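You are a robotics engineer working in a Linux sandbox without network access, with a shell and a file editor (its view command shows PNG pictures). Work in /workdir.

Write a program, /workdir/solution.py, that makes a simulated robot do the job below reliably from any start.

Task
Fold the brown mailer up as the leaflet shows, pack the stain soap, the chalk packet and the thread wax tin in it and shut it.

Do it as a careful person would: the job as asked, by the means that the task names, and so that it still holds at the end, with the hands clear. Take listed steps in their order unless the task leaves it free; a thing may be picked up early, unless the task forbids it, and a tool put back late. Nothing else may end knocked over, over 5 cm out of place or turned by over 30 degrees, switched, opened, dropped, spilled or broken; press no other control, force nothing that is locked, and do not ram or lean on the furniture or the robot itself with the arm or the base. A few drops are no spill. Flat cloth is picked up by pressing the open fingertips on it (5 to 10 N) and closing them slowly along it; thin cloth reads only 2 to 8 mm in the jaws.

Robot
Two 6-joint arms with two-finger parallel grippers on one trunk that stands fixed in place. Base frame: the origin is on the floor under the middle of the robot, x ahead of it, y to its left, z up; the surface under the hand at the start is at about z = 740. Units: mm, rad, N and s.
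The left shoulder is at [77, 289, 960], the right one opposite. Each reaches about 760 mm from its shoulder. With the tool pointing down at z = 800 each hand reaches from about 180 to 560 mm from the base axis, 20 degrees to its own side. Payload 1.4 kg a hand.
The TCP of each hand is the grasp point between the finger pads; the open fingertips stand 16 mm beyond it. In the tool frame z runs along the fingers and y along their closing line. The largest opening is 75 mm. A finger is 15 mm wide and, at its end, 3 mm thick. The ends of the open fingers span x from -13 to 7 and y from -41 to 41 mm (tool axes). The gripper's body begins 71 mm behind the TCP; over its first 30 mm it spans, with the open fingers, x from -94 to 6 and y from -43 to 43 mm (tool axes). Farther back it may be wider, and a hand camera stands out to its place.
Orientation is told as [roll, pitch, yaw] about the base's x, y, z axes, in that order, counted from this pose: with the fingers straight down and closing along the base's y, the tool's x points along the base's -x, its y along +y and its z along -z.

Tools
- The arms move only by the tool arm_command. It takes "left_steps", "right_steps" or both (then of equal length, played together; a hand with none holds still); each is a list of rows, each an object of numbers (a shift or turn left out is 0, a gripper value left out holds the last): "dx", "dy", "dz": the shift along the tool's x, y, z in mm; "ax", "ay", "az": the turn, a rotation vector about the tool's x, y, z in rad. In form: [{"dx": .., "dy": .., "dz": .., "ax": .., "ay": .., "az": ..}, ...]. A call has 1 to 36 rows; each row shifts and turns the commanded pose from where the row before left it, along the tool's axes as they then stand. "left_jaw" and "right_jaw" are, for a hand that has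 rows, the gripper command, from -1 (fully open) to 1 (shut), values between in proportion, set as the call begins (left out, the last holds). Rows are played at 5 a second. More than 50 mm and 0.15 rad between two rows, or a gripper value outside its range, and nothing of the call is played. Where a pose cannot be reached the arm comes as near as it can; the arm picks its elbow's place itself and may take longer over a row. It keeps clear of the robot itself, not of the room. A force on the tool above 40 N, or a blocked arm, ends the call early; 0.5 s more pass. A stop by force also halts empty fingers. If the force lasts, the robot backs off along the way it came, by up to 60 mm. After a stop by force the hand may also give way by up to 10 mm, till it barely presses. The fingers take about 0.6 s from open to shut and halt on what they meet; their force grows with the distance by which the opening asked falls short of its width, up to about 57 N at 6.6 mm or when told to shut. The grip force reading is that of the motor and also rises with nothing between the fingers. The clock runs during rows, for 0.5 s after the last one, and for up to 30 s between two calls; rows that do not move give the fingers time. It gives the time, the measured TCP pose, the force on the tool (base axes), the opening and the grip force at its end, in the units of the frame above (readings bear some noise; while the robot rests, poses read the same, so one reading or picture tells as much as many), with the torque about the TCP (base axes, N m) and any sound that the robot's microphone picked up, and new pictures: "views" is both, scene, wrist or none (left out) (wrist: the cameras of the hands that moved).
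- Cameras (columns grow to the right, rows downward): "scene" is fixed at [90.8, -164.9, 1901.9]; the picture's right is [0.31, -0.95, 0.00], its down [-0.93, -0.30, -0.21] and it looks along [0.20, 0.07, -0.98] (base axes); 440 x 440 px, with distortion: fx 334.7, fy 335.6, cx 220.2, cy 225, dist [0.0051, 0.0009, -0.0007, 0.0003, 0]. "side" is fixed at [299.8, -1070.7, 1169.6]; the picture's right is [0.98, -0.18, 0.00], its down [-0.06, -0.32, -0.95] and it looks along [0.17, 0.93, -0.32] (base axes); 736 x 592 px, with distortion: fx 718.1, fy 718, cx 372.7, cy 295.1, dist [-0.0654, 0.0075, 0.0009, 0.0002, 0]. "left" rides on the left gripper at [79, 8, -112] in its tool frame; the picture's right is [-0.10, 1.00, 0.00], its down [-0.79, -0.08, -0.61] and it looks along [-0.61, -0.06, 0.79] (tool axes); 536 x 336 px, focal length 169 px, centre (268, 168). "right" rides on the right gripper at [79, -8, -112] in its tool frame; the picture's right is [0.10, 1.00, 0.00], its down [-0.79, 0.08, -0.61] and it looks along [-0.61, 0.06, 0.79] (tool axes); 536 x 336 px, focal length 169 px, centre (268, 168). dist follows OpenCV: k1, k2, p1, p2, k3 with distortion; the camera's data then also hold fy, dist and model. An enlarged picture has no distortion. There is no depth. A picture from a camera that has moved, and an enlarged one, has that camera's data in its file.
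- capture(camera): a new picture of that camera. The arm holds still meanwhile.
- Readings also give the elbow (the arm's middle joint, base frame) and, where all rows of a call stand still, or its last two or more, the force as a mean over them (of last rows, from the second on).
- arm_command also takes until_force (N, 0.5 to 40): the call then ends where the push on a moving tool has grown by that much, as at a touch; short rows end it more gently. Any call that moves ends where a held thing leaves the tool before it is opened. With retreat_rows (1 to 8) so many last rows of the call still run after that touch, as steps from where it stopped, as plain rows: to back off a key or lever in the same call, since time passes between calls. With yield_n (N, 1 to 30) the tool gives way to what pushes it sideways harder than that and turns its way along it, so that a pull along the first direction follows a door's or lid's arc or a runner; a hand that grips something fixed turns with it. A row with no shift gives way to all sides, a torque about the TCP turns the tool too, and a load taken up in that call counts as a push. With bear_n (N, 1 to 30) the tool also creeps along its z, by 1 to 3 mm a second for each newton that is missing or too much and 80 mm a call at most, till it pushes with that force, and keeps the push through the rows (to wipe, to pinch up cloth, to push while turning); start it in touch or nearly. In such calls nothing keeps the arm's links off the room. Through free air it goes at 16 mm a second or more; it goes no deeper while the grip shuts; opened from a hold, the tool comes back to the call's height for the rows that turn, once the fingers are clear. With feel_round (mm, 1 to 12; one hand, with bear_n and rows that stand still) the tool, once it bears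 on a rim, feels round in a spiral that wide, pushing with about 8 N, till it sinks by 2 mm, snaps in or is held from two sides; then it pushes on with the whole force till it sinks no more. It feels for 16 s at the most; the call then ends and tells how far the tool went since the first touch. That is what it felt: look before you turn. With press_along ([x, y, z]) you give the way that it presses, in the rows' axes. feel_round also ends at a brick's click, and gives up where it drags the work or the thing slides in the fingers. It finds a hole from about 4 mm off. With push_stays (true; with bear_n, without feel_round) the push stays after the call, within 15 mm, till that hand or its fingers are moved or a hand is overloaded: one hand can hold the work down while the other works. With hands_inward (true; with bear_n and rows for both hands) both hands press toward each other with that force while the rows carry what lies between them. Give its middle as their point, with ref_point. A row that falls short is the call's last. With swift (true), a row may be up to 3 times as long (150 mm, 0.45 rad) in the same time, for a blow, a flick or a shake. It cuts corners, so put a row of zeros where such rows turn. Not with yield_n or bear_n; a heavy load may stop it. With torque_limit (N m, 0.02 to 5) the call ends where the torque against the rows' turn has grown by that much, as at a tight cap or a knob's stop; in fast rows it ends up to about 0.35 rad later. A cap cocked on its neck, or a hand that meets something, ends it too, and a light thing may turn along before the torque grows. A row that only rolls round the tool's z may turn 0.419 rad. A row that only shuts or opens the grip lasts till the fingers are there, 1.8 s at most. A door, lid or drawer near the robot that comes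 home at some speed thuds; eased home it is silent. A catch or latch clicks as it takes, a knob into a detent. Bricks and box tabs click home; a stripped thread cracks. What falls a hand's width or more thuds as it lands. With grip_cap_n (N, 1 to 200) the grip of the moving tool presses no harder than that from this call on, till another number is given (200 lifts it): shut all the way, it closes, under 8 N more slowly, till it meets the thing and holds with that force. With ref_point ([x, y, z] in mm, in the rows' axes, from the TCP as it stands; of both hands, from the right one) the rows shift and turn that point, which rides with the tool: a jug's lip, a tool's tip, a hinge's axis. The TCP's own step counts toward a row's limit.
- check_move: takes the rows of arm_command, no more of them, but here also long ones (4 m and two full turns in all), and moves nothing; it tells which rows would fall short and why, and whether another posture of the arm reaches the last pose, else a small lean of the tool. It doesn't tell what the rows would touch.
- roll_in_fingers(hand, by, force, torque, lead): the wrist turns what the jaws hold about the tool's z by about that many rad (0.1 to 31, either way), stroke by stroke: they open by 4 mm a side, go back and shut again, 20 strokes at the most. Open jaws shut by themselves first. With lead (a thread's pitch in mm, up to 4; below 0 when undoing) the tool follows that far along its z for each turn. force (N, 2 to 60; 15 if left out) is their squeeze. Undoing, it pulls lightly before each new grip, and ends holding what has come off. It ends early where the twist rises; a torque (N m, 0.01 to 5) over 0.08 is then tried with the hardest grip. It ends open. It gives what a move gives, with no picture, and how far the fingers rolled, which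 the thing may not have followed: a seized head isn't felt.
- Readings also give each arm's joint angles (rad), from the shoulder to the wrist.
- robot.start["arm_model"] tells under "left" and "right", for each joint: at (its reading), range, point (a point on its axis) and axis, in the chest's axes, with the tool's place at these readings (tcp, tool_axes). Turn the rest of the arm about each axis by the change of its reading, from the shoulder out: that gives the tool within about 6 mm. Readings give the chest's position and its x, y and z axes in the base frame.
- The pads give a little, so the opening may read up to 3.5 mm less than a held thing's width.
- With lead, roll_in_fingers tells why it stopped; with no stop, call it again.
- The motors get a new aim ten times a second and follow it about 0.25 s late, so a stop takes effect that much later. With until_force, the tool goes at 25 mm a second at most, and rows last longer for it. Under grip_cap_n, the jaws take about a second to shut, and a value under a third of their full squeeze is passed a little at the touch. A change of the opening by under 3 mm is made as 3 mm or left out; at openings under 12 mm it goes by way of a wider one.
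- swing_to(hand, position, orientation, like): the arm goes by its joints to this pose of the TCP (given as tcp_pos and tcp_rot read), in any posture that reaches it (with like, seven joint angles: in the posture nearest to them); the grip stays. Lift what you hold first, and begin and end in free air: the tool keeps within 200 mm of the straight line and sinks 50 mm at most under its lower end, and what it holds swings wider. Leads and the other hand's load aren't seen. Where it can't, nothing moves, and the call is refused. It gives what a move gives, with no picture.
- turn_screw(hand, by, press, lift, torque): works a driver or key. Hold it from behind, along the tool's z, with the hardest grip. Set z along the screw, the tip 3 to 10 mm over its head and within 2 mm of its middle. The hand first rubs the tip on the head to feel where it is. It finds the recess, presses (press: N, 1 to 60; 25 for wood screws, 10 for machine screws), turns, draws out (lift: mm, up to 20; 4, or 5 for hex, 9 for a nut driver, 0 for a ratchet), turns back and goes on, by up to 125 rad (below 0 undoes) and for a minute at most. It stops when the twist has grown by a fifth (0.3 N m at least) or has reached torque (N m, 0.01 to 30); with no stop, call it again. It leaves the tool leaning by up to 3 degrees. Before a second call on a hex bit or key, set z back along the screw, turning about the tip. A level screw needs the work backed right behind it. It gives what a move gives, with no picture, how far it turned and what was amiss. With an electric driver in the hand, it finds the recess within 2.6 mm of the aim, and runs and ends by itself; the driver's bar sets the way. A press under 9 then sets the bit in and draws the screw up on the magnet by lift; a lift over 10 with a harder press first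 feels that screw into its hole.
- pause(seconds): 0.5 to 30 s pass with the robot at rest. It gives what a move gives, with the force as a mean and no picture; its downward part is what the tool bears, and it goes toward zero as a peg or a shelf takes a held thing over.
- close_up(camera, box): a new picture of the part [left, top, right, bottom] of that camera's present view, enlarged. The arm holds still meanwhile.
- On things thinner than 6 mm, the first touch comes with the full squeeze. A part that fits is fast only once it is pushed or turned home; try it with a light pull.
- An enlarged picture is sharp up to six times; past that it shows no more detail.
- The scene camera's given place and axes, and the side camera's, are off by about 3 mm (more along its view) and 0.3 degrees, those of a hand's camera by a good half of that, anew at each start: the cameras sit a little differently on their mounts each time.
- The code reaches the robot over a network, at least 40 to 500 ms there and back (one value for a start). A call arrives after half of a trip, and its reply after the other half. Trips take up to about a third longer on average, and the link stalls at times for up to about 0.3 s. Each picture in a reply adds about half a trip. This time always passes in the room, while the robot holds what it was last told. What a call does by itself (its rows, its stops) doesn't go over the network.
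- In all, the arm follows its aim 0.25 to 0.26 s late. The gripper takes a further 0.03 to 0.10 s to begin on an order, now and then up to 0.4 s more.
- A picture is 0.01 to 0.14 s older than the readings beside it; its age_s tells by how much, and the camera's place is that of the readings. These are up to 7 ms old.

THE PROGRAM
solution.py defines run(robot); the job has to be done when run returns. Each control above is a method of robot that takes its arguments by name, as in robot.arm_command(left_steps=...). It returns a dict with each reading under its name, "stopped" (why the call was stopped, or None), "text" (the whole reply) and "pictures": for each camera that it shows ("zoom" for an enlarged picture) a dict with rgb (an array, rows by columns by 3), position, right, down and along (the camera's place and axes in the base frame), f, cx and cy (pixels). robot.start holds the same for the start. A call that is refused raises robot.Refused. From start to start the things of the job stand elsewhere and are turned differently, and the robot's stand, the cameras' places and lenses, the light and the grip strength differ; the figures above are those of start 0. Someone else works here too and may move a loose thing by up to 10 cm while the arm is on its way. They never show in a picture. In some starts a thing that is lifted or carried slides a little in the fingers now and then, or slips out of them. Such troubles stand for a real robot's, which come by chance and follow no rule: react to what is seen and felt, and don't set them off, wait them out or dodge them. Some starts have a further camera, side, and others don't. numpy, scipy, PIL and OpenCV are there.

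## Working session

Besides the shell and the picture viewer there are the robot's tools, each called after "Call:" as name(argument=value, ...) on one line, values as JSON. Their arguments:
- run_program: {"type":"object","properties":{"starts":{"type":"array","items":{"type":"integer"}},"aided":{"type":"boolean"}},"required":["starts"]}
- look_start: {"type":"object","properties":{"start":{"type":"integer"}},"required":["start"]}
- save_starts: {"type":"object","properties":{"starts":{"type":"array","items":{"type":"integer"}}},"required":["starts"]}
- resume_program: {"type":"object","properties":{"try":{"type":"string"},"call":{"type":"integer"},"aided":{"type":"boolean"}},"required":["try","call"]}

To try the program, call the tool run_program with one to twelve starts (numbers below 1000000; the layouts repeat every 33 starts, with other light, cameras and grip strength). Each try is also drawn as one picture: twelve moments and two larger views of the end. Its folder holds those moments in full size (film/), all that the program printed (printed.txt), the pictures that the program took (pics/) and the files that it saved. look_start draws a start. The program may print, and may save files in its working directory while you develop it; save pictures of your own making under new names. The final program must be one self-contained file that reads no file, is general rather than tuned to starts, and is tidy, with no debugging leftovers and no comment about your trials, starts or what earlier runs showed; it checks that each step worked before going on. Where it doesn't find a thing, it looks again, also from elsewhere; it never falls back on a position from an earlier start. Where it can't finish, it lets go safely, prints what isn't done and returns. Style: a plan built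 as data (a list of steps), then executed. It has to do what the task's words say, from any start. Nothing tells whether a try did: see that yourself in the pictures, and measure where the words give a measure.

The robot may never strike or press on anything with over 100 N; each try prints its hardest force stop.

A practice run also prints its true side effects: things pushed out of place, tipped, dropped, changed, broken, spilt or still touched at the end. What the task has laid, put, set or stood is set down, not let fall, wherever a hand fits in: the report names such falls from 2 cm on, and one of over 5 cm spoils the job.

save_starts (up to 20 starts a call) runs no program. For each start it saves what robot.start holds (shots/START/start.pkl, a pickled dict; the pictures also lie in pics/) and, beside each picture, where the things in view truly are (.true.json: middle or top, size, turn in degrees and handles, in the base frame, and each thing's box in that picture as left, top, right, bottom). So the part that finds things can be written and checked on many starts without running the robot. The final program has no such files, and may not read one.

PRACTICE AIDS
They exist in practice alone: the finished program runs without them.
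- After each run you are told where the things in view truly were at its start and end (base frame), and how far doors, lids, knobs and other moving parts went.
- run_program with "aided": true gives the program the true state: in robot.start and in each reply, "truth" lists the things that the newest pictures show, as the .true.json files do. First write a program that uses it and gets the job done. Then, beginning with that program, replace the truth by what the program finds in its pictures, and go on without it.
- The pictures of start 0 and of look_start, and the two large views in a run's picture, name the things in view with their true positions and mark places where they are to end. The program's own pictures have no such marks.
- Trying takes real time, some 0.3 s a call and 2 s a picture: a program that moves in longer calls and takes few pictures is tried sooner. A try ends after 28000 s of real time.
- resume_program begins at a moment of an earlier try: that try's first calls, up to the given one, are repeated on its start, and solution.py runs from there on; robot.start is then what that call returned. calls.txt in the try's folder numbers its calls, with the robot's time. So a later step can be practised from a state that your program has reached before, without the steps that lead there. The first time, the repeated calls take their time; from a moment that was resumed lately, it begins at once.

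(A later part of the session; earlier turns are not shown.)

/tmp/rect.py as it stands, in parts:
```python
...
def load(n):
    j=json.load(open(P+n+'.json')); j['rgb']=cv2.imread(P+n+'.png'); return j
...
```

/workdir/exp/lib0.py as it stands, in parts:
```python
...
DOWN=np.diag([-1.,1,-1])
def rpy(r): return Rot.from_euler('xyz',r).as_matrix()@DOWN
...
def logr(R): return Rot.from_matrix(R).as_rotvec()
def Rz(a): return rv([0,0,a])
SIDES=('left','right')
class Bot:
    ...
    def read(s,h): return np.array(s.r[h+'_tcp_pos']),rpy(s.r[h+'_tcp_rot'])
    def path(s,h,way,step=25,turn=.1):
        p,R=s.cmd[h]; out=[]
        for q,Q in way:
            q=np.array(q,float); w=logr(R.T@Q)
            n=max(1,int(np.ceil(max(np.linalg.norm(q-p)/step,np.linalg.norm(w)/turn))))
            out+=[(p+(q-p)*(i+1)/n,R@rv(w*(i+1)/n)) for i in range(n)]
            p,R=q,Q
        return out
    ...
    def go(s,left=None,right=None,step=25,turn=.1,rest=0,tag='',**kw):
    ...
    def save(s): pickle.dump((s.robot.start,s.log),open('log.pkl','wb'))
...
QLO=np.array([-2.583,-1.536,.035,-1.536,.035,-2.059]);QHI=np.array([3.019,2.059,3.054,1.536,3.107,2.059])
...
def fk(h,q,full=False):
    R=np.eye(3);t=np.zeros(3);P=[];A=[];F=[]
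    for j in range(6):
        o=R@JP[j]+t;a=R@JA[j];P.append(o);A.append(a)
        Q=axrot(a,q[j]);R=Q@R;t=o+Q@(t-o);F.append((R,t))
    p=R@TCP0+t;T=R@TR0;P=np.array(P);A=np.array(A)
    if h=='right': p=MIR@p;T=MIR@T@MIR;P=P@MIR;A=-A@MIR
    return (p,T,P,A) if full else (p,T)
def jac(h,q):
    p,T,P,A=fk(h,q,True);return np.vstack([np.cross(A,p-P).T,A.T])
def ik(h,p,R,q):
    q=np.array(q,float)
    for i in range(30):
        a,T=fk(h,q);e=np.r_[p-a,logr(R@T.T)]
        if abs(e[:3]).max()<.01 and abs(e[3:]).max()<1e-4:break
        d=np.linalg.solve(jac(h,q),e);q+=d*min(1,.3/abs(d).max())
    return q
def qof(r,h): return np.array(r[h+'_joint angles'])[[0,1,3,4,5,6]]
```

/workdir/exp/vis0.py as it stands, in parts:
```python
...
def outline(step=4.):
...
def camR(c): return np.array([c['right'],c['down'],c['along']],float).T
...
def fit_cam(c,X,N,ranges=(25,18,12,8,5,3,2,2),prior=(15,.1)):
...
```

```bash
cd /workdir; cat > exp/e2.py <<'E'
def run(robot):
    b=Bot(robot)
    b.go(left=[([250,400,950],DOWN)],right=[([250,-400,950],DOWN)],views='both',rest=3)
    rng=np.random.default_rng(1)
    def ok(h,way):
        q=qof(b.r,h)
        for p,R in b.path(h,way,40,.14):
            q=ik(h,p,R,q)
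            if (q<QLO+.15).any() or (q>QHI-.15).any() or q[2]<.6: return False
        return True
    for h,sg in (('left',1),('right',-1)):
        n=0
        while n<30:
            p=np.array([rng.uniform(280,480),sg*rng.uniform(-80,200),rng.uniform(800,900)])
            R=rpy([-sg*rng.uniform(-.3,.8),rng.uniform(-.7,.2),-sg*rng.uniform(-.8,1.8)])
            if not ok(h,[(p,R)]): continue
            n+=1
            b.go(**{h:[(p,R)]},views='wrist',tag='cal',step=40,turn=.14,rest=3)
            if n%5==0:
                for d in ([6,0,0],[0,6,0],[0,0,8]):
                    p=p+np.array(d)*rng.choice([-1,1])*1.5
                    b.go(**{h:[(p,R)]},views='wrist',tag='small',rest=3)
        b.go(**{h:[(b.cmd[h][0]*[1,1,0]+[0,0,900],b.cmd[h][1]),([300,sg*200,900],DOWN),([250,sg*400,950],DOWN)]})
    b.save()
E
cat exp/lib0.py exp/e2.py > solution.py
```

```text
(no output)
```

Call:
run_program(starts=[11,16], aided=true)

```text
start 11: the program ran to its end; ended at 231 s after 99 calls; force stops 0; side effects: none; picture: runs/005_start11/film.png
truly, at the start (base frame, mm): brown mailer middle [386.0, 27.0, 741.0], turned -90.0 degrees; stain soap middle [674.0, 365.0, 749.0], turned -121.0 degrees; brown mailer inside top [390.0, 27.0, 743.0], turned -90.0 degrees; chalk packet middle [663.0, 255.0, 748.0], turned 104.0 degrees; thread wax tin middle [617.0, -275.0, 748.0], turned -91.0 degrees; brown mailer right front ear middle [291.0, -100.0, 741.0], turned to -0.0 degrees (shut 90.0, open 0.0); brown mailer right outer wall middle [385.0, -111.0, 741.0], turned to 0.0 degrees (shut 90.0, open 0.0); brown mailer right wall top middle [385.0, -149.0, 741.0], turned to 0.0 degrees (shut 90.0, open 0.0); brown mailer right inner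 wall middle [385.0, -186.0, 741.0], turned to 0.0 degrees (shut 90.0, open 0.0); brown mailer front wall middle [290.0, 27.0, 741.0], turned to 0.0 degrees (shut 90.0, open 0.0); brown mailer right back ear middle [480.0, -101.0, 741.0], turned to 0.0 degrees (shut 90.0, open 0.0); brown mailer back wall middle [482.0, 27.0, 741.0], turned to -0.0 degrees (shut 90.0, open 0.0); brown mailer right lid wing middle [576.0, -92.0, 741.0], turned to 0.0 degrees (shut 90.0, open 0.0); brown mailer left front ear middle [292.0, 155.0, 741.0], turned to -0.0 degrees (shut 90.0, open 0.0); brown mailer left outer wall middle [386.0, 165.0, 741.0], turned to 0.0 degrees (shut 90.0, open 0.0); brown mailer left inner wall middle [387.0, 240.0, 741.0], turned to 0.0 degrees (shut 90.0, open 0.0)
truly, at the end (base frame, mm): brown mailer middle [387.0, 27.0, 741.0], turned -90.0 degrees; stain soap middle [674.0, 365.0, 749.0], turned -121.0 degrees; brown mailer inside top [391.0, 27.0, 743.0], turned -90.0 degrees; chalk packet middle [663.0, 255.0, 748.0], turned 104.0 degrees; thread wax tin middle [617.0, -275.0, 748.0], turned -91.0 degrees; brown mailer left inner wall middle [387.0, 240.0, 742.0], turned to -0.0 degrees (shut 90.0, open 0.0); brown mailer left wall top middle [387.0, 203.0, 742.0], turned to -0.0 degrees (shut 90.0, open 0.0); brown mailer right inner wall middle [387.0, -186.0, 742.0], turned to -0.0 degrees (shut 90.0, open 0.0); brown mailer left front ear middle [293.0, 154.0, 742.0], turned to -0.0 degrees (shut 90.0, open 0.0); brown mailer left outer wall middle [387.0, 165.0, 742.0], turned to 0.0 degrees (shut 90.0, open 0.0); brown mailer right wall top middle [387.0, -149.0, 742.0], turned to -0.0 degrees (shut 90.0, open 0.0); brown mailer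 right front ear middle [292.0, -101.0, 742.0], turned to 0.0 degrees (shut 90.0, open 0.0); brown mailer right outer wall middle [387.0, -111.0, 742.0], turned to 0.0 degrees (shut 90.0, open 0.0); brown mailer left back ear middle [482.0, 154.0, 742.0], turned to 0.0 degrees (shut 90.0, open 0.0); brown mailer right back ear middle [482.0, -101.0, 742.0], turned to 0.0 degrees (shut 90.0, open 0.0); brown mailer front wall middle [292.0, 27.0, 742.0], turned to -0.0 degrees (shut 90.0, open 0.0)
truly, parts that move: brown mailer right front ear turns from 90 (shut) to 0 (open) degrees: -0 at the start, -0 to -0 on the way, 0 at the end; brown mailer right outer wall turns from 90 (shut) to 0 (open) degrees: 0 at the start, 0 to 0 on the way, 0 at the end; brown mailer right wall top turns from 90 (shut) to 0 (open) degrees: 0 at the start, 0 to 0 on the way, -0 at the end; brown mailer right inner wall turns from 90 (shut) to 0 (open) degrees: 0 at the start, 0 to 0 on the way, -0 at the end; brown mailer front wall turns from 90 (shut) to 0 (open) degrees: 0 at the start, 0 to 0 on the way, -0 at the end; brown mailer right back ear turns from 90 (shut) to 0 (open) degrees: 0 at the start, 0 to 0 on the way, 0 at the end; brown mailer back wall turns from 90 (shut) to 0 (open) degrees: -0 at the start, -0 to -0 on the way, 0 at the end; brown mailer right lid wing turns from 90 (shut) to 0 (open) degrees: 0 at the start, 0 to 0 on the way, 0 at the end
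 rerr[-1.13  0.25 -0.67] F[-4.6  1.9 -0.4] w75.0
 185.5 cal        r cmd[357.17 -91.89 825.02] err[-6.47 -3.91  2.38] rerr[0.22 0.79 0.97] F[-4.2 -3.7  0.1] w75.0
 186.9 small      r cmd[348.17 -91.89 825.02] err[ 0.43 -0.81  2.78] rerr[0.32 0.56 0.54] F[2.4 0.1 0.6] w75.0
 188.4 small      r cmd[348.17 -82.89 825.02] err[-3.37 -4.01  2.68] rerr[0.36 0.52 0.66] F[-2.7 -3.6  0.5] w75.0
 189.8 small      r cmd[348.17 -82.89 813.02] err[-1.87 -2.71  6.58] rerr[0.32 0.56 0.66] F[-1.1 -1.3  1.7] w75.0
 192.7 cal        r cmd[477.49 -33.68 829.98] err[-5.89 -3.42  3.82] rerr[-1.23  0.04  0.37] F[-5.2 -1.9  1. ] w75.0
 195.5 cal        r cmd[ 337.3  -185.2   896.17] err[-0.4   0.7  -2.57] rerr[-0.04  0.63 -0.58] F[ 3.4  1.2 -0.6] w75.0
 197.9 cal        r cmd[323.35 -10.18 854.17] err[-7.45 -4.12  3.83] rerr[ 0.19  1.41 -0.63] F[-5.7 -3.5 -0.8] w75.0
 199.8 cal        r cmd[314.04 -91.86 803.85] err[-6.34 -0.14 -3.25] rerr[-0.46  2.05 -0.39] F[ 3.3  2.2 -1.9] w75.0
 203.1 cal        r cmd[ 425.28 -163.05  804.95] err[-2.48 -3.05  4.15] rerr[-0.81 -1.38  0.72] F[-4.1 -0.2  0.1] w75.0
 204.6 small      r cmd[ 434.28 -163.05  804.95] err[-3.08 -1.85  3.45] rerr[-0.88 -1.16  0.67] F[-6.2  0.5  0.5] w75.0
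 206.0 small      r cmd[ 434.28 -154.05  804.95] err[-1.48 -6.05  3.45] rerr[-0.6  -0.77  0.05] F[-5.6 -1.1  0.9] w75.0
 207.5 small      r cmd[ 434.28 -154.05  792.95] err[-1.08 -5.85  6.55] rerr[-0.68 -0.5   0.05] F[-3.1 -0.8  1.2] w75.0
 209.7 cal        r cmd[382.69   7.   839.14] err[ -4.69  -5.5  -13.84] rerr[-1.45  1.58  0.95] F[-0.4 -0.4 -1.4] w75.0
 212.2 cal        r cmd[319.47  50.86 839.37] err[-0.87 -1.26  4.83] rerr[ 1.29  0.2  -1.  ] F[-4.2 -7.4 -0.7] w75.0
 214.9 cal        r cmd[ 306.32 -120.5   855.65] err[ 2.68  0.2  -6.85] rerr[-0.52 -0.24 -0.84] F[ 3.1  2.6 -1. ] w75.0
 217.5 cal        r cmd[352.24 -75.04 892.6 ] err[ 0.26  0.04 -3.7 ] rerr[-0.91  1.2   0.63] F[4.8 2.  1. ] w75.0
 220.2 cal        r cmd[358.89  -0.59 896.29] err[-0.59 -5.41  2.41] rerr[ 0.3  -0.62 -1.13] F[-4.9 -6.2 -1.8] w75.0
 221.7 small      r cmd[349.89  -0.59 896.29] err[ 2.51 -4.01 -0.39] rerr[-0.17 -0.16 -0.52] F[2.4 2.  1.2] w75.0
 223.1 small      r cmd[349.89  -9.59 896.29] err[-1.99 -3.11 -8.79] rerr[-1.52  0.93 -0.75] F[5.5 6.2 1. ] w75.0
 224.6 small      r cmd[349.89  -9.59 908.29] err[ -3.49  -4.91 -17.19] rerr[-1.99  1.39 -0.73] F[-0.2  0.8 -2.9] w75.0
 230.8            r cmd[ 250. -400.  950.] err[ 0.3  3.1 -8.1] rerr[ 0.3   0.91 -1.78] F[-0.5  0.3 -1.9] w75.0

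start 16: the program ran to its end; ended at 251 s after 99 calls; force stops 0; side effects: none; picture: runs/005_start16/film.png
truly, at the start (base frame, mm): brown mailer middle [400.0, 20.0, 741.0], turned -94.0 degrees; stain soap middle [265.0, 259.0, 749.0], turned 139.0 degrees; brown mailer inside top [404.0, 19.0, 743.0], turned -94.0 degrees; chalk packet middle [455.0, 340.0, 748.0], turned -10.0 degrees; thread wax tin middle [433.0, -374.0, 748.0], turned -42.0 degrees; brown mailer right front ear middle [296.0, -100.0, 741.0], turned to -0.0 degrees (shut 90.0, open 0.0); brown mailer left front ear middle [315.0, 154.0, 741.0], turned to -0.0 degrees (shut 90.0, open 0.0); brown mailer left wall top middle [413.0, 195.0, 741.0], turned to 0.0 degrees (shut 90.0, open 0.0); brown mailer left outer wall middle [410.0, 157.0, 741.0], turned to 0.0 degrees (shut 90.0, open 0.0); brown mailer right outer wall middle [389.0, -118.0, 741.0], turned to 0.0 degrees (shut 90.0, open 0.0); brown mailer left inner wall middle [416.0, 232.0, 741.0], turned to 0.0 degrees (shut 90.0, open 0.0); brown mailer right wall top middle [387.0, -156.0, 741.0], turned to 0.0 degrees (shut 90.0, open 0.0); brown mailer right inner wall middle [384.0, -193.0, 741.0], turned to 0.0 degrees (shut 90.0, open 0.0); brown mailer front wall middle [304.0, 27.0, 741.0], turned to 0.0 degrees (shut 90.0, open 0.0); brown mailer left back ear middle [504.0, 140.0, 741.0], turned to 0.0 degrees (shut 90.0, open 0.0); brown mailer right back ear middle [485.0, -115.0, 741.0], turned to 0.0 degrees (shut 90.0, open 0.0)
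truly, at the end (base frame, mm): brown mailer middle [401.0, 19.0, 741.0], turned -94.0 degrees; stain soap middle [265.0, 259.0, 749.0], turned 139.0 degrees; brown mailer inside top [405.0, 19.0, 743.0], turned -94.0 degrees; chalk packet middle [455.0, 340.0, 748.0], turned -10.0 degrees; thread wax tin middle [433.0, -374.0, 748.0], turned -42.0 degrees; brown mailer left inner wall middle [417.0, 232.0, 742.0], turned to -0.0 degrees (shut 90.0, open 0.0); brown mailer right inner wall middle [385.0, -193.0, 742.0], turned to -0.0 degrees (shut 90.0, open 0.0); brown mailer left front ear middle [316.0, 154.0, 742.0], turned to -0.0 degrees (shut 90.0, open 0.0); brown mailer left wall top middle [414.0, 195.0, 742.0], turned to -0.0 degrees (shut 90.0, open 0.0); brown mailer right wall top middle [388.0, -156.0, 742.0], turned to -0.0 degrees (shut 90.0, open 0.0); brown mailer left outer wall middle [411.0, 157.0, 742.0], turned to 0.0 degrees (shut 90.0, open 0.0); brown mailer right front ear middle [297.0, -101.0, 742.0], turned to 0.0 degrees (shut 90.0, open 0.0); brown mailer right outer wall middle [390.0, -118.0, 742.0], turned to 0.0 degrees (shut 90.0, open 0.0); brown mailer right back ear middle [486.0, -115.0, 742.0], turned to 0.0 degrees (shut 90.0, open 0.0); brown mailer left back ear middle [505.0, 140.0, 742.0], turned to 0.0 degrees (shut 90.0, open 0.0); brown mailer front wall middle [305.0, 27.0, 742.0], turned to 0.1 degrees (shut 90.0, open 0.0)
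truly, parts that move: brown mailer right front ear turns from 90 (shut) to 0 (open) degrees: -0 at the start, -0 to -0 on the way, 0 at the end; brown mailer left front ear turns from 90 (shut) to 0 (open) degrees: -0 at the start, -0 to -0 on the way, -0 at the end; brown mailer left wall top turns from 90 (shut) to 0 (open) degrees: 0 at the start, 0 to 0 on the way, -0 at the end; brown mailer left outer wall turns from 90 (shut) to 0 (open) degrees: 0 at the start, 0 to 0 on the way, 0 at the end; brown mailer right outer wall turns from 90 (shut) to 0 (open) degrees: 0 at the start, 0 to 0 on the way, 0 at the end; brown mailer left inner wall turns from 90 (shut) to 0 (open) degrees: 0 at the start, 0 to 0 on the way, -0 at the end; brown mailer right wall top turns from 90 (shut) to 0 (open) degrees: 0 at the start, 0 to 0 on the way, -0 at the end; brown mailer right inner wall turns from 90 (shut) to 0 (open) degrees: 0 at the start, 0 to 0 on the way, -0 at the end
94] rerr[-1.46  0.34 -0.12] F[-4.7  2.2  0.9] w75.0
 201.3 cal        r cmd[357.17 -91.89 825.02] err[-4.37 -2.11  1.78] rerr[0.55 0.65 0.83] F[-3.6 -4.2  1. ] w75.0
 202.9 small      r cmd[348.17 -91.89 825.02] err[ 3.33 -0.51  1.98] rerr[0.52 0.53 0.4 ] F[2.2 1.3 0.5] w75.0
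 204.6 small      r cmd[348.17 -82.89 825.02] err[-0.77 -3.71  1.88] rerr[0.61 0.46 0.46] F[-3.3 -3.2  0.1] w75.0
 206.3 small      r cmd[348.17 -82.89 813.02] err[ 0.73 -1.41  6.48] rerr[0.54 0.37 0.37] F[-0.5 -2.5  1.9] w75.0
 209.3 cal        r cmd[477.49 -33.68 829.98] err[-7.49 -4.52  1.72] rerr[-1.43  0.23  0.31] F[-5.7 -2.3  1.2] w75.0
 212.5 cal        r cmd[ 337.3  -185.2   896.17] err[ 3.9   3.6  -4.47] rerr[-0.02  0.2  -0.07] F[4.4 1.5 0.2] w75.0
 214.9 cal        r cmd[323.35 -10.18 854.17] err[-6.65 -3.42  1.73] rerr[-0.04  1.   -0.79] F[-4.6 -4.3  0.5] w75.0
 217.0 cal        r cmd[314.04 -91.86 803.85] err[-5.64 -1.04 -6.75] rerr[-0.47  2.05 -0.1 ] F[ 2.8  3.  -1.5] w75.0
 220.5 cal        r cmd[ 425.28 -163.05  804.95] err[-0.28 -1.25  2.05] rerr[-0.95 -1.3   0.69] F[-5.7  0.7  0.8] w75.0
 222.1 small      r cmd[ 434.28 -163.05  804.95] err[-2.08 -0.25  1.55] rerr[-1.02 -1.08  0.58] F[-6.2  1.   1.3] w75.0
 223.7 small      r cmd[ 434.28 -154.05  804.95] err[-2.38 -5.55  2.35] rerr[-0.84 -0.72  0.1 ] F[-5.3 -1.4  1. ] w75.0
 225.4 small      r cmd[ 434.28 -154.05  792.95] err[-2.58 -5.65  4.55] rerr[-0.9  -0.14  0.02] F[-3.2 -1.5  1.1] w75.0
 227.9 cal        r cmd[382.69   7.   839.14] err[ -6.59  -1.6  -10.64] rerr[-0.72  1.42  1.1 ] F[-0.6 -1.4 -1.5] w75.0
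 230.5 cal        r cmd[319.47  50.86 839.37] err[ 0.13 -0.46  4.33] rerr[ 1.27  0.41 -1.03] F[-4.4 -7.5  0.3] w75.0
 233.4 cal        r cmd[ 306.32 -120.5   855.65] err[ 2.68  2.1  -6.95] rerr[-0.45 -0.19 -0.22] F[ 4.4  4.6 -1.1] w75.0
 236.2 cal        r cmd[352.24 -75.04 892.6 ] err[ 0.46 -1.56 -3.1 ] rerr[-0.76  1.24  0.4 ] F[4.7 2.9 0.4] w75.0
 239.1 cal        r cmd[358.89  -0.59 896.29] err[ 2.21 -5.51  3.71] rerr[ 0.2  -0.75 -1.25] F[-4.9 -5.4 -1. ] w75.0
 240.7 small      r cmd[349.89  -0.59 896.29] err[ 6.11 -2.81  2.21] rerr[-0.02 -0.43 -0.54] F[3.3 2.6 1.5] w75.0
 242.4 small      r cmd[349.89  -9.59 896.29] err[-0.79 -3.71 -8.79] rerr[-1.7   0.96 -0.64] F[5.  5.4 0.7] w75.0
 244.0 small      r cmd[349.89  -9.59 908.29] err[ -2.09  -5.91 -17.29] rerr[-2.09  1.32 -0.62] F[-1.  -0.6 -3.1] w75.0
 250.5            r cmd[ 250. -400.  950.] err[-1.6  1.4 -6.2] rerr[ 0.13  0.97 -1.61] F[ 0.3  1.2 -3.1] w75.0
```

```bash
cd /workdir; cat > /tmp/pnp2.py <<'E'
import sys; sys.path.insert(0,'.')
exec(open('exp/lib0.py').read());exec(open('exp/vis0.py').read())
P,N=outline()
for s,yaw,c0 in((11,-90.3,[386,27,743]),(16,-94.2,[400,20,743])):
  st,log=pickle.load(open(f'runs/005_start{s}/log.pkl','rb'))
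  R0=Rz(np.radians(yaw));X=P@R0.T+c0;NN=N@R0.T;D=[]
  prev=st
  for t,cm,r in log:
    for h in SIDES:
        if h in r['pictures']:
            c=r['pictures'][h]
            p,R,n,e,uv,ok=fit_cam(c,X,NN)
            r2={k:v for k,v in r.items() if k!='pictures'};r2['pictures']={h:{k:v for k,v in c.items() if k!='rgb'}}
            D.append((h,r2,p,R,n,e,t,cm[h],qof(prev,h)))
    prev=r
  pickle.dump(D,open(f'/tmp/D{s}.pkl','wb'))
E
python3 /tmp/pnp2.py
cat > /tmp/err.py <<'E'
exec(open('exp/lib0.py').read());exec(open('exp/vis0.py').read())
import sys
D=pickle.load(open(f'/tmp/D{sys.argv[1]}.pkl','rb'))
for H in SIDES[:1]:
  for h,r,p,R,n,e,t,cm,qp in D:
    if h!=H: continue
    c=r['pictures'][h];q=qof(r,h);tp,TR=fk(h,q)
    cp=TR.T@(np.array(c['position'])-tp);cR=TR.T@camR(c)
    T=R@cR.T;U,_,V=np.linalg.svd(T);T=U@V;tt=p-T@cp
    dq=ik(h,tt,T,q)-q
    qc=ik(h,*cm,q)-q
    J=jac(h,q);J[:3]/=1000
    tau=J.T@np.r_[r[h+'_wrist_force'],r[h+'_torque']]
    print(t[0],n,'%.2f'%e,'dq',np.degrees(dq).round(1),'qc',np.degrees(qc).round(1),'tau',tau,'dp',(tt-tp).round(0),q.round(1))
E
python3 /tmp/err.py 11
```

```text
Traceback (most recent call last):
  File "/tmp/err.py", line 14, in <module>
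    print(t[0],n,'%.2f'%e,'dq',np.degrees(dq).round(1),'qc',np.degrees(qc).round(1),'tau',tau,'dp',(tt-tp).round(0),q.round(1))
          ~^^^
IndexError: string index out of range
```

```bash
cd /workdir; sed -i 's/print(t\[0\]/print(t[:1]/' /tmp/err.py; python3 /tmp/err.py 11
```

```text
 188 0.14 dq [ 2.6  3.4 -1.6  1.2  1.2  1.3] qc [ 0.2 -1.   0.6 -0.4 -0.2  0.6] tau [-0.31 -0.13 -0.99 -0.71  0.37 -0.2 ] dp [ 5. -6. -5.] [-0.4 -0.   2.   1.2  1.6 -0.4]
c 222 0.10 dq [ 1.1  2.4 -3.4  3.3  2.2  0.3] qc [ 0.2  0.3 -0.9 -0.  -1.1 -0.1] tau [ 0.31  0.23  1.09  0.72 -0.08  0.11] dp [ 2. -1. -6.] [ 0.   0.5  2.1  0.4  0.8 -0.4]
c 244 0.14 dq [-0.3  3.4 -2.8  2.9  1.6 -1.6] qc [ 0.2 -0.8  0.8 -1.2  0.9  1. ] tau [-0.05 -0.06 -1.02 -0.61  0.04 -0.08] dp [  4.   6. -10.] [0.4 0.1 2.5 0.  1.5 0.1]
c 113 0.12 dq [-0.3  2.6 -2.5  3.2  2.9 -1.3] qc [ 0.1  1.4 -1.4  1.1 -0.3 -0.7] tau [-0.18  0.99  2.49  1.67  0.12  0.26] dp [ 7. 10. -6.] [ 0.9  0.5  1.6  0.9  1.4 -0.9]
c 212 0.13 dq [ 0.7  2.9 -4.4  4.4  2.5 -0.5] qc [-0.   1.5 -2.   1.5 -0.9 -0.9] tau [0.34 0.82 2.3  1.73 0.02 0.37] dp [ 1.  2. -5.] [ 0.3  0.7  1.4  0.9  1.  -1.4]
c 175 0.11 dq [-0.7  3.  -2.2  2.5  2.2 -2.3] qc [-0.1 -0.8  1.3 -1.1  0.8  1. ] tau [ 0.49 -0.32 -1.49 -1.03 -0.28 -0.07] dp [ 8.  9. -5.] [ 0.9  0.3  2.   0.6  1.7 -0.5]
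s 167 0.14 dq [-1.3  2.6 -1.7  2.2  2.1 -2.8] qc [ 0.6 -1.   1.1 -1.4  0.8  1. ] tau [ 0.21 -0.34 -1.58 -1.07 -0.1  -0.18] dp [10. 12. -5.] [ 0.9  0.3  2.1  0.6  1.7 -0.5]
s 163 0.13 dq [-1.1  2.6 -1.6  2.1  2.1 -2.7] qc [-0.1 -1.1  1.  -1.4  0.6  0.2] tau [ 0.15 -0.13 -1.37 -1.03 -0.16 -0.07] dp [ 9. 11. -5.] [ 0.9  0.3  2.1  0.6  1.7 -0.5]
s 173 0.11 dq [-1.1  2.7 -1.5  1.9  2.2 -2.7] qc [-0.  -1.  -0.3  0.3  0.6  0.2] tau [ 0.11  0.64  0.28 -0.23 -0.22  0.01] dp [ 9. 11. -5.] [ 0.9  0.2  2.1  0.6  1.7 -0.5]
c 227 0.10 dq [ 0.1  2.7 -3.1  3.8  1.5 -1.4] qc [-0.2  1.2  0.8 -1.5  0.9  0.6] tau [ 0.24 -1.1  -1.1  -0.49 -0.17  0.07] dp [  3.   3. -11.] [ 0.4  0.3  2.4 -0.3  1.6  0.8]
c 189 0.13 dq [ 0.1  3.  -3.5  3.8  1.8 -1. ] qc [ 0.3  0.9 -0.9  0.7  1.   0.8] tau [-0.71  0.48  1.77  1.21  0.27 -0.27] dp [ 1.  5. -6.] [0.4 0.3 1.9 0.6 1.9 1. ]
c 214 0.11 dq [ 0.3  3.2 -3.1  3.3  2.4 -0.9] qc [ 0.1 -0.6 -0.9  0.7 -0.8 -1. ] tau [-0.14  1.04  1.06  0.32  0.18 -0.  ] dp [ 3.  5. -9.] [ 0.4  0.3  2.   0.5  1.4 -0.4]
c 141 0.52 dq [ -0.9  -5.7  14.3 -15.7  -0.1  -4.3] qc [-0.1  1.5 -1.6  1.2 -0.8  0.7] tau [ 0.42  1.16  2.23  1.53  0.02 -0.01] dp [ -0.   9. -23.] [ 0.2  0.9  1.2  1.1  1.4 -0.1]
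c 157 0.09 dq [ -0.   10.3 -16.8  12.    2.2  -1.7] qc [-0.5 -0.6  3.2 -1.8  0.8  0.6] tau [ 1.08  1.68  2.3   2.16 -0.27 -0.37] dp [ -6.  14. -16.] [0.7 1.2 0.6 1.3 1.6 1. ]
s 148 0.13 dq [ -0.2   6.3 -10.8   7.9   2.2  -1.7] qc [ 0.  -2.6  2.9 -2.2  0.7  0.7] tau [-0.25 -1.03 -1.92 -1.89  0.01  0.2 ] dp [ 2. 10. -7.] [0.7 1.1 0.7 1.3 1.6 1. ]
s 151 0.10 dq [-0.1  5.6 -9.3  7.2  2.2 -1.6] qc [-0.5 -2.4  1.6 -1.5  0.7 -0. ] tau [ 0.63 -0.86 -1.89 -1.84 -0.33  0.31] dp [ 1.  9. -7.] [0.7 1.1 0.8 1.2 1.6 1. ]
s 135 0.11 dq [-0.   5.  -8.1  6.6  2.2 -1.6] qc [-0.5 -2.   0.8 -1.   0.7 -0. ] tau [ 0.17 -1.1  -2.38 -2.24 -0.16  0.38] dp [ 1.  9. -7.] [0.7 1.1 0.8 1.2 1.6 1. ]
c 154 0.16 dq [-1.   2.6 -2.7  3.1  2.4 -2.4] qc [-0.2 -1.5  1.4 -1.7  1.2 -0.8] tau [ 0.07 -0.3  -1.78 -1.53 -0.13  0.26] dp [10. 12. -4.] [1.  0.7 1.5 1.1 1.8 0.8]
c 194 0.11 dq [-0.   2.5 -3.5  4.7  1.8 -1.4] qc [ 0.1  0.6  1.3 -1.7 -0.7 -0.6] tau [ 0.03 -1.22 -1.2  -0.53 -0.15  0.15] dp [  6.   3. -12.] [ 0.4  0.3  2.5 -0.5  1.1  0.5]
c 200 0.15 dq [-1.3  3.  -2.3  3.   1.  -2.6] qc [-0.4 -0.9 -0.6  0.9  0.4 -0.8] tau [ 0.34  1.06  1.15  0.43 -0.13  0.  ] dp [  9.  10. -14.] [ 0.8  0.1  2.3 -0.   1.5  0.6]
c 175 0.11 dq [ 0.5  3.3 -5.1  4.5  2.6 -0.7] qc [-0.3  1.4 -1.2  1.   0.9 -0.6] tau [ 0.65  0.99  1.98  1.29 -0.27  0.24] dp [4. 3. 0.] [ 0.5  0.8  1.3  1.3  1.3 -0.6]
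c 228 0.12 dq [-1.2  2.3 -2.4  2.5  2.  -2.7] qc [ 0.4  0.3 -0.3  0.5  1.3  0.8] tau [-0.35  0.52  1.24  0.76  0.03 -0.16] dp [ 8. 13. -3.] [0.8 0.5 1.8 0.7 2.1 0.9]
s 231 0.11 dq [-1.2  2.4 -2.3  2.5  2.  -2.8] qc [ 0.3 -0.7  1.   0.4  1.2  0.7] tau [ 0.08 -0.07 -0.93 -0.78 -0.09  0.1 ] dp [ 8. 13. -4.] [0.9 0.5 1.8 0.7 2.1 0.9]
s 232 0.12 dq [-1.2  2.2 -2.2  2.4  2.  -2.8] qc [ 0.2  0.6 -1.   0.9  1.1  0.8] tau [-0.51  0.55  1.62  1.07  0.1  -0.2 ] dp [ 9. 13. -3.] [0.9 0.5 1.8 0.7 2.1 0.9]
s 233 0.11 dq [-1.2  2.3 -2.1  2.3  2.  -2.8] qc [ 0.2 -0.4 -1.2  0.9  1.1  0.7] tau [-0.32  0.9   1.02  0.36 -0.02 -0.1 ] dp [ 9. 13. -4.] [0.9 0.5 1.8 0.7 2.1 0.9]
c 175 0.11 dq [-0.1  4.2 -6.8  5.6  2.2 -1. ] qc [ 0.3  1.3 -0.6  0.2 -0.7 -0.7] tau [-0.23  1.29  2.56  1.93  0.03 -0.18] dp [ 4.  6. -1.] [0.5 0.8 1.2 1.1 1.9 0.8]
c 160 0.16 dq [-0.6  3.2 -3.4  3.5  2.7 -1.7] qc [-0.4 -1.4  0.8 -1.  -0.7 -1.3] tau [-0.48 -0.62 -1.84 -1.29  0.24  0.07] dp [ 8. 10. -4.] [0.7 0.5 1.6 1.  1.6 0.2]
c 176 0.13 dq [ 0.2  3.2 -3.1  2.7  2.2 -1.3] qc [-0.2 -1.6  1.1 -1.1 -0.8  0.6] tau [-0.06 -0.42 -1.68 -1.12  0.03  0.12] dp [ 3.  5. -4.] [0.3 0.3 2.1 0.8 1.5 0.7]
c 233 0.12 dq [ 0.3  3.3 -4.5  4.8  2.4 -0.9] qc [ 0.2  1.6 -1.4 -0.7 -0.8 -1. ] tau [-0.07  0.39  1.31  1.01  0.03  0.07] dp [ 3.  5. -8.] [0.4 0.5 1.6 0.5 1.4 0.2]
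c 142 0.09 dq [-0.5  2.7 -2.3  3.   2.2 -1.5] qc [ 0.1 -1.9  1.1 -1.3  0.9 -0.9] tau [-0.03 -0.29 -1.57 -1.05 -0.04 -0.11] dp [ 5. 10. -8.] [ 0.8  0.4  1.9  0.5  1.5 -0.8]
s 139 0.08 dq [-0.7  2.6 -2.3  3.1  2.1 -2. ] qc [ 0.3 -1.7  1.3 -1.3  0.8 -0.1] tau [-0.17 -0.08 -1.69 -1.25 -0.02 -0.17] dp [ 6. 10. -8.] [ 0.8  0.4  1.9  0.5  1.5 -0.8]
s 139 0.08 dq [-0.3  2.6 -2.   2.8  2.1 -1.8] qc [-0.3 -1.8  1.4 -1.5  0.5 -0.8] tau [ 0.01 -0.02 -1.39 -1.04 -0.09 -0.08] dp [ 4.  9. -8.] [ 0.8  0.4  2.   0.5  1.5 -0.8]
s 140 0.08 dq [-0.3  2.6 -2.3  3.1  2.2 -1.7] qc [-0.3 -0.5  1.6 -1.7  0.5 -0.8] tau [ 0.27 -0.47 -1.19 -0.65 -0.12 -0.04] dp [ 4.  8. -7.] [ 0.8  0.4  2.   0.4  1.5 -0.8]
c 214 0.11 dq [ 0.2  2.2 -3.7  5.3  1.9 -1.6] qc [-0.5  0.7  1.3 -1.4 -1.   0.6] tau [-0.12 -1.05 -0.99 -0.41  0.04  0.04] dp [  5.   3. -12.] [ 0.4  0.5  2.2 -0.4  1.2  0.4]
c 156 0.14 dq [ 0.1  2.9 -3.3  3.7  2.  -1.3] qc [-0.1 -1.7  0.4  0.3  0.7 -0.7] tau [ 0.3   0.44 -0.29 -0.42 -0.1   0.05] dp [ 3.  5. -7.] [ 0.4  0.4  2.2  0.2  1.4 -0. ]
c 171 0.11 dq [-0.4  3.1 -3.9  4.1  2.7 -1.9] qc [-0.4  1.5 -1.   0.7  0.6  0.2] tau [ 0.42  1.02  2.25  1.6  -0.09 -0.07] dp [ 7.  9. -5.] [0.9 0.7 1.3 1.1 1.4 0.1]
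c 216 0.12 dq [ 0.4  4.2 -6.7  5.5  2.3 -0.8] qc [-0.1  1.6 -1.7  1.3  0.5  0.5] tau [ 0.4   0.95  2.34  1.89 -0.07 -0.25] dp [ 3.  3. -2.] [0.4 0.8 1.1 1.2 1.5 0.5]
c 222 0.18 dq [ 1.1  2.9 -3.1  2.4  2.2 -0.3] qc [-0.4 -1.   0.5  0.8 -0.9 -0.9] tau [-0.28 -0.45 -1.54 -1.02  0.05 -0.1 ] dp [ 3.  1. -4.] [ 0.2  0.4  2.   0.9  1.  -0.7]
s 225 0.19 dq [ 1.1  2.7 -3.1  2.5  2.2 -0.3] qc [-0.4  0.6 -1.2  0.9 -0.8 -0.8] tau [ 0.62  0.36  1.08  0.61 -0.17  0.14] dp [ 3.  1. -3.] [ 0.2  0.4  2.   0.9  1.  -0.7]
s 227 0.17 dq [ 0.7  2.8 -3.   2.5  2.3 -0.5] qc [ 0.3  0.7 -1.3  0.1 -0.9  0.4] tau [ 0.09  0.46  1.15  0.59  0.24 -0.01] dp [ 3.  3. -3.] [ 0.2  0.4  2.   0.9  1.  -0.7]
s 230 0.17 dq [ 0.7  2.8 -3.   2.4  2.3 -0.4] qc [ 0.3 -0.5 -1.2  1.  -0.9  0.4] tau [ 0.35  0.63  0.82  0.13  0.11 -0.06] dp [ 3.  3. -4.] [ 0.2  0.4  2.   1.   1.  -0.7]
c 203 0.11 dq [ 0.4  2.6 -4.2  4.9  2.4 -1.1] qc [-0.2  1.3 -1.3 -0.4 -1.4  0.1] tau [ 0.75  0.31  1.7   1.11 -0.25  0.17] dp [ 4.  2. -8.] [ 0.3  0.6  1.8  0.3  0.7 -0.3]
c 199 0.10 dq [-1.9  2.  -1.5  0.9  1.9 -3.8] qc [ 0.5  0.9 -0.6  0.6  1.3  1. ] tau [-0.59  0.6   1.61  0.92  0.12 -0.19] dp [ 9. 13. -1.] [0.8 0.3 2.2 0.6 2.2 1.2]
c 195 0.14 dq [ 0.1  3.  -2.9  2.9  2.  -1.2] qc [-0.3 -0.7 -0.1 -1.  -0.9 -0.9] tau [ 0.06  0.52  0.53  0.19 -0.09  0.04] dp [ 3.  5. -4.] [0.6 0.2 2.  0.5 2.1 0.4]
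c 200 0.13 dq [-1.7  2.2 -1.9  1.9  2.1 -3.1] qc [ 0.2  1.2  0.5  0.5 -0.9  0.5] tau [-0.23 -0.55 -0.48 -0.12  0.25 -0.01] dp [ 9. 14. -3.] [0.8 0.3 2.1 0.6 2.  1.3]
c 197 0.12 dq [ 0.2  3.1 -3.7  3.9  2.1 -1.4] qc [-0.5  1.3 -0.9  0.7 -0.7 -1. ] tau [ 0.28  0.56  1.68  1.07 -0.04  0.18] dp [ 3.  5. -5.] [ 0.6  0.4  1.8  0.5  1.7 -0.4]
s 197 0.11 dq [-0.2  3.1 -3.5  3.7  2.1 -1.5] qc [-0.1 -0.2  1.   0.1 -0.6 -0.5] tau [-0.14 -0.54 -0.83 -0.45  0.13 -0.06] dp [ 5.  7. -6.] [ 0.6  0.4  1.8  0.5  1.7 -0.4]
s 196 0.13 dq [-0.3  3.  -3.4  3.6  2.  -1.6] qc [ 0.1  0.8 -0.4  0.8 -0.2  0.4] tau [-0.41 -0.08  0.52  0.46  0.21 -0.06] dp [ 5.  7. -5.] [ 0.6  0.4  1.8  0.5  1.7 -0.4]
s 197 0.12 dq [-0.4  3.  -3.5  3.7  1.9 -1.7] qc [ 0.1  1.3  0.8 -1.2 -0.2  0.4] tau [-0.23 -0.63 -0.39  0.01  0.16 -0.15] dp [ 5.  8. -5.] [ 0.6  0.4  1.8  0.5  1.7 -0.4]
```

```bash
cd /workdir; cat > /tmp/fit.py <<'E'
exec(open('exp/lib0.py').read());exec(open('exp/vis0.py').read())
import sys
def tw(a,o,tp): return np.r_[np.cross(a,tp-o),a]
def feats(h,q,qc,qp):
    tp,TR,P,A=fk(h,q,True);F={}
    I=np.eye(3)
    F['off']=([tw(A[j],P[j],tp) for j in range(6)],.04)
    F['baset']=([np.r_[e,0,0,0] for e in I],6)
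    F['baser']=([tw(e,P[0],tp) for e in I[:2]],.01)
    F['toolt']=([np.r_[e,0,0,0] for e in TR.T],3)
    F['toolr']=([tw(e,tp,tp) for e in TR.T[:2]],.02)
    u=lambda v:v/np.linalg.norm(v)
    F['len']=([np.r_[u(P[j+1]-P[j]),0,0,0] for j in (1,2,3)],2)
    cg=tp+TR@[-40,0,-110]
    pts=[(P[1]+P[2])/2,(P[2]+P[3])/2,P[4],cg];ms=[1.2,1.,.7,.8];first=[1,2,3,5]
    g=np.array([sum(m*np.cross(x-P[j],[0,0,-9.81])@A[j]/1000 for x,m,f in zip(pts,ms,first) if f>=j) for j in range(6)])
    F['flex']=([tw(A[j],P[j],tp)*g[j]*k for j,k in zip(range(1,5),(1,1,5,5))],.003)
    F['play']=([tw(A[j],P[j],tp)*np.clip(qc[j]/.01,-1,1) for j in range(6)],.003)
    F['gain']=([tw(A[j],P[j],tp)*(q[j]-[.4,.4,1.8,.7,1.57,0][j]) for j in range(6)],.02)
    F['twist']=([tw(u(np.cross(A[j],A[j+1]) if abs(A[j]@A[j+1])<.5 else P[j+1]-P[j]),P[j+1],tp) for j in range(5)],.01)
    return F
W=np.r_[1,1,1,300,300,300]
for s in (11,16):
 D=pickle.load(open(f'/tmp/D{s}.pkl','rb'))
 for H in SIDES:
  S=[]
  for h,r,p,R,n,e,t,cm,qp in D:
    if h!=H or e>.25 or n<100: continue
    c=r['pictures'][h];q=qof(r,h);tp,TR=fk(h,q)
    cp=TR.T@(np.array(c['position'])-tp);cR=TR.T@camR(c)
    T=R@cR.T;U,_,V=np.linalg.svd(T);T=U@V;tt=p-T@cp
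    S.append((feats(h,q,ik(h,*cm,q)-q,qp),np.r_[tt-tp,logr(T@TR.T)]))
  print(s,H,len(S))
  for keys in (['off'],['off','baset','baser'],['off','toolt','toolr'],['off','baset','baser','toolt','toolr'],['off','baset','baser','toolt','toolr','flex'],['off','baset','baser','toolt','toolr','gain'],['off','baset','baser','toolt','toolr','flex','play'],['off','baset','baser','toolt','toolr','flex','play','gain'],list(S[0][0])):
    A=np.array([np.array([np.array(v)*F[k][1] for k in keys for v in F[k][0]]).T*W[:,None] for F,y in S]);Y=np.array([y*W for F,y in S])
    n=A.shape[2];A2=A.reshape(-1,n)
    x=np.linalg.solve(A2.T@A2+np.eye(n),A2.T@Y.ravel())
    res=Y-A@x
    print('  ',[k for k in keys][-4:],res.std(0).round(1))
    if len(keys) in(7,10):
        i=0
        for k in keys:
            m=len(S[0][0][k][0]);sc=S[0][0][k][1];print('        ',k,(x[i:i+m]*sc*(57.3 if sc<1 else 1)).round(2),end='');i+=m
        print()
E
python3 /tmp/fit.py
```

```text
11 left 48
   ['off'] [2.4 4.6 3.  1.7 2.1 1.2]
   ['off', 'baset', 'baser'] [2.  1.7 1.9 1.3 2.1 1.1]
   ['off', 'toolt', 'toolr'] [2.7 4.  2.3 1.7 2.1 1.1]
   ['baset', 'baser', 'toolt', 'toolr'] [1.8 1.5 1.7 1.2 1.8 1. ]
   ['baser', 'toolt', 'toolr', 'flex'] [1.7 1.3 1.6 1.  1.4 1. ]
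   ['baser', 'toolt', 'toolr', 'gain'] [1.8 1.3 1.5 1.  1.4 1. ]
   ['toolt', 'toolr', 'flex', 'play'] [1.4 1.2 1.3 1.  1.2 0.6]
         off [ 0.74 -0.67  0.4   3.14  1.68 -0.6 ]         baset [15.55 -1.59 -6.45]         baser [-0.16 -1.17]         toolt [-1.84  0.68  1.32]         toolr [-0.23  0.07]         flex [0.12 0.   0.14 0.23]         play [-0.26 -0.14 -0.   -0.07 -0.13 -0.14]
   ['toolr', 'flex', 'play', 'gain'] [1.2 1.  1.2 0.9 1.1 0.6]
   ['flex', 'play', 'gain', 'twist'] [1.1 1.  1.2 0.9 1.1 0.6]
         off [ 0.83  1.87  1.81  1.6   1.71 -0.63]         baset [17.43 -2.99 -2.73]         baser [-0.01 -1.05]         toolt [-2.13  0.15 -0.07]         toolr [-0.18  0.06]         len [-2.01 -2.75 -0.68]         flex [-0.12 -0.26  0.37  0.02]         play [-0.26 -0.11  0.01 -0.03 -0.13 -0.13]         gain [-0.01  0.82 -0.29  1.04 -0.35  0.01]         twist [-0.19  0.17  0.07 -0.02 -0.01]
11 right 48
   ['off'] [2.3 2.8 1.4 1.4 2.1 1.2]
   ['off', 'baset', 'baser'] [1.4 1.2 0.8 1.  1.3 0.8]
   ['off', 'toolt', 'toolr'] [1.9 2.8 1.5 1.3 1.8 1. ]
   ['baset', 'baser', 'toolt', 'toolr'] [0.9 1.  0.7 1.  1.1 0.8]
   ['baser', 'toolt', 'toolr', 'flex'] [0.8 0.9 0.6 0.5 0.5 0.7]
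   ['baser', 'toolt', 'toolr', 'gain'] [0.6 0.9 0.6 0.6 0.6 0.7]
   ['toolt', 'toolr', 'flex', 'play'] [0.7 0.6 0.4 0.4 0.4 0.5]
         off [-0.49  0.3   0.48  1.78 -1.89  0.93]         baset [10.96 -2.29  0.03]         baser [ 0.01 -1.02]         toolt [ 0.14 -1.34 -0.3 ]         toolr [0.1  0.09]         flex [0.03 0.09 0.13 0.2 ]         play [-0.23 -0.08 -0.05 -0.05 -0.1  -0.07]
   ['toolr', 'flex', 'play', 'gain'] [0.6 0.6 0.3 0.4 0.4 0.5]
   ['flex', 'play', 'gain', 'twist'] [0.6 0.6 0.3 0.4 0.4 0.4]
         off [-0.44  0.87  1.19  1.43 -1.85  0.89]         baset [10.92 -1.91  1.19]         baser [-0.06 -0.99]         toolt [-0.05 -1.24 -0.85]         toolr [0.08 0.07]         len [-0.45  0.4  -0.08]         flex [-0.04 -0.01  0.19  0.02]         play [-0.22 -0.06 -0.03 -0.05 -0.09 -0.08]         gain [-0.1   0.04 -0.38  0.1  -0.4   0.02]         twist [-0.15 -0.08 -0.04 -0.01  0.06]
16 left 49
   ['off'] [1.4 1.8 1.1 1.  1.7 1.1]
   ['off', 'baset', 'baser'] [1.4 1.6 1.  0.7 1.3 0.9]
   ['off', 'toolt', 'toolr'] [1.  1.1 0.9 1.3 1.4 0.9]
   ['baset', 'baser', 'toolt', 'toolr'] [0.9 1.  0.6 0.6 1.1 0.9]
   ['baser', 'toolt', 'toolr', 'flex'] [0.8 0.9 0.5 0.4 0.6 0.9]
   ['baser', 'toolt', 'toolr', 'gain'] [0.8 0.9 0.5 0.5 0.7 0.9]
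   ['toolt', 'toolr', 'flex', 'play'] [0.4 0.4 0.3 0.3 0.4 0.3]
         off [-0.15  0.58 -0.77 -0.03  0.03 -1.57]         baset [-1.8  -2.29 -2.17]         baser [ 0.11 -0.96]         toolt [-2.13  2.22 -0.6 ]         toolr [-0.18  0.02]         flex [0.04 0.06 0.1  0.22]         play [-0.24 -0.08 -0.02 -0.07 -0.1  -0.08]
   ['toolr', 'flex', 'play', 'gain'] [0.3 0.4 0.2 0.3 0.4 0.4]
   ['flex', 'play', 'gain', 'twist'] [0.3 0.4 0.2 0.3 0.4 0.3]
         off [-0.1   0.63 -0.41 -0.15  0.05 -1.72]         baset [-1.27 -2.38 -1.59]         baser [ 0.09 -0.92]         toolt [-2.26  2.01 -1.  ]         toolr [-0.13 -0.  ]         len [-0.7  -0.39  0.4 ]         flex [ 0.03 -0.    0.12  0.03]         play [-0.24 -0.08 -0.03 -0.07 -0.1  -0.08]         gain [-0.01  0.03 -0.05  0.05 -0.38  0.01]         twist [ 0.01  0.04  0.02 -0.18 -0.04]
16 right 49
   ['off'] [1.7 3.4 1.7 1.9 1.6 1.4]
   ['off', 'baset', 'baser'] [1.2 2.  0.8 1.  0.9 0.8]
   ['off', 'toolt', 'toolr'] [1.8 3.  1.6 1.8 1.8 1.2]
   ['baset', 'baser', 'toolt', 'toolr'] [0.9 1.  0.7 0.9 0.9 0.8]
   ['baser', 'toolt', 'toolr', 'flex'] [0.8 0.9 0.5 0.5 0.4 0.7]
   ['baser', 'toolt', 'toolr', 'gain'] [0.6 0.9 0.5 0.5 0.5 0.7]
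   ['toolt', 'toolr', 'flex', 'play'] [0.5 0.5 0.3 0.3 0.3 0.4]
         off [ 0.42  0.88  0.21  1.85  0.   -0.12]         baset [10.62 -2.04 -1.73]         baser [ 0.13 -1.65]         toolt [2.76 0.93 0.8 ]         toolr [-0.08  0.02]         flex [0.04 0.05 0.12 0.21]         play [-0.22 -0.06 -0.03 -0.04 -0.08 -0.05]
   ['toolr', 'flex', 'play', 'gain'] [0.4 0.5 0.3 0.3 0.3 0.4]
   ['flex', 'play', 'gain', 'twist'] [0.4 0.5 0.3 0.3 0.3 0.4]
         off [ 0.43  1.19  0.33  1.71 -0.01 -0.13]         baset [10.57 -1.68 -0.93]         baser [ 0.11 -1.63]         toolt [2.49 1.02 0.44]         toolr [-0.09 -0.  ]         len [-0.93 -0.21 -0.5 ]         flex [ 0.03 -0.01  0.17  0.03]         play [-0.21 -0.06 -0.02 -0.04 -0.07 -0.05]         gain [-0.09 -0.05 -0.03  0.21 -0.42  0.03]         twist [-0.07 -0.03 -0.07  0.01  0.04]
```

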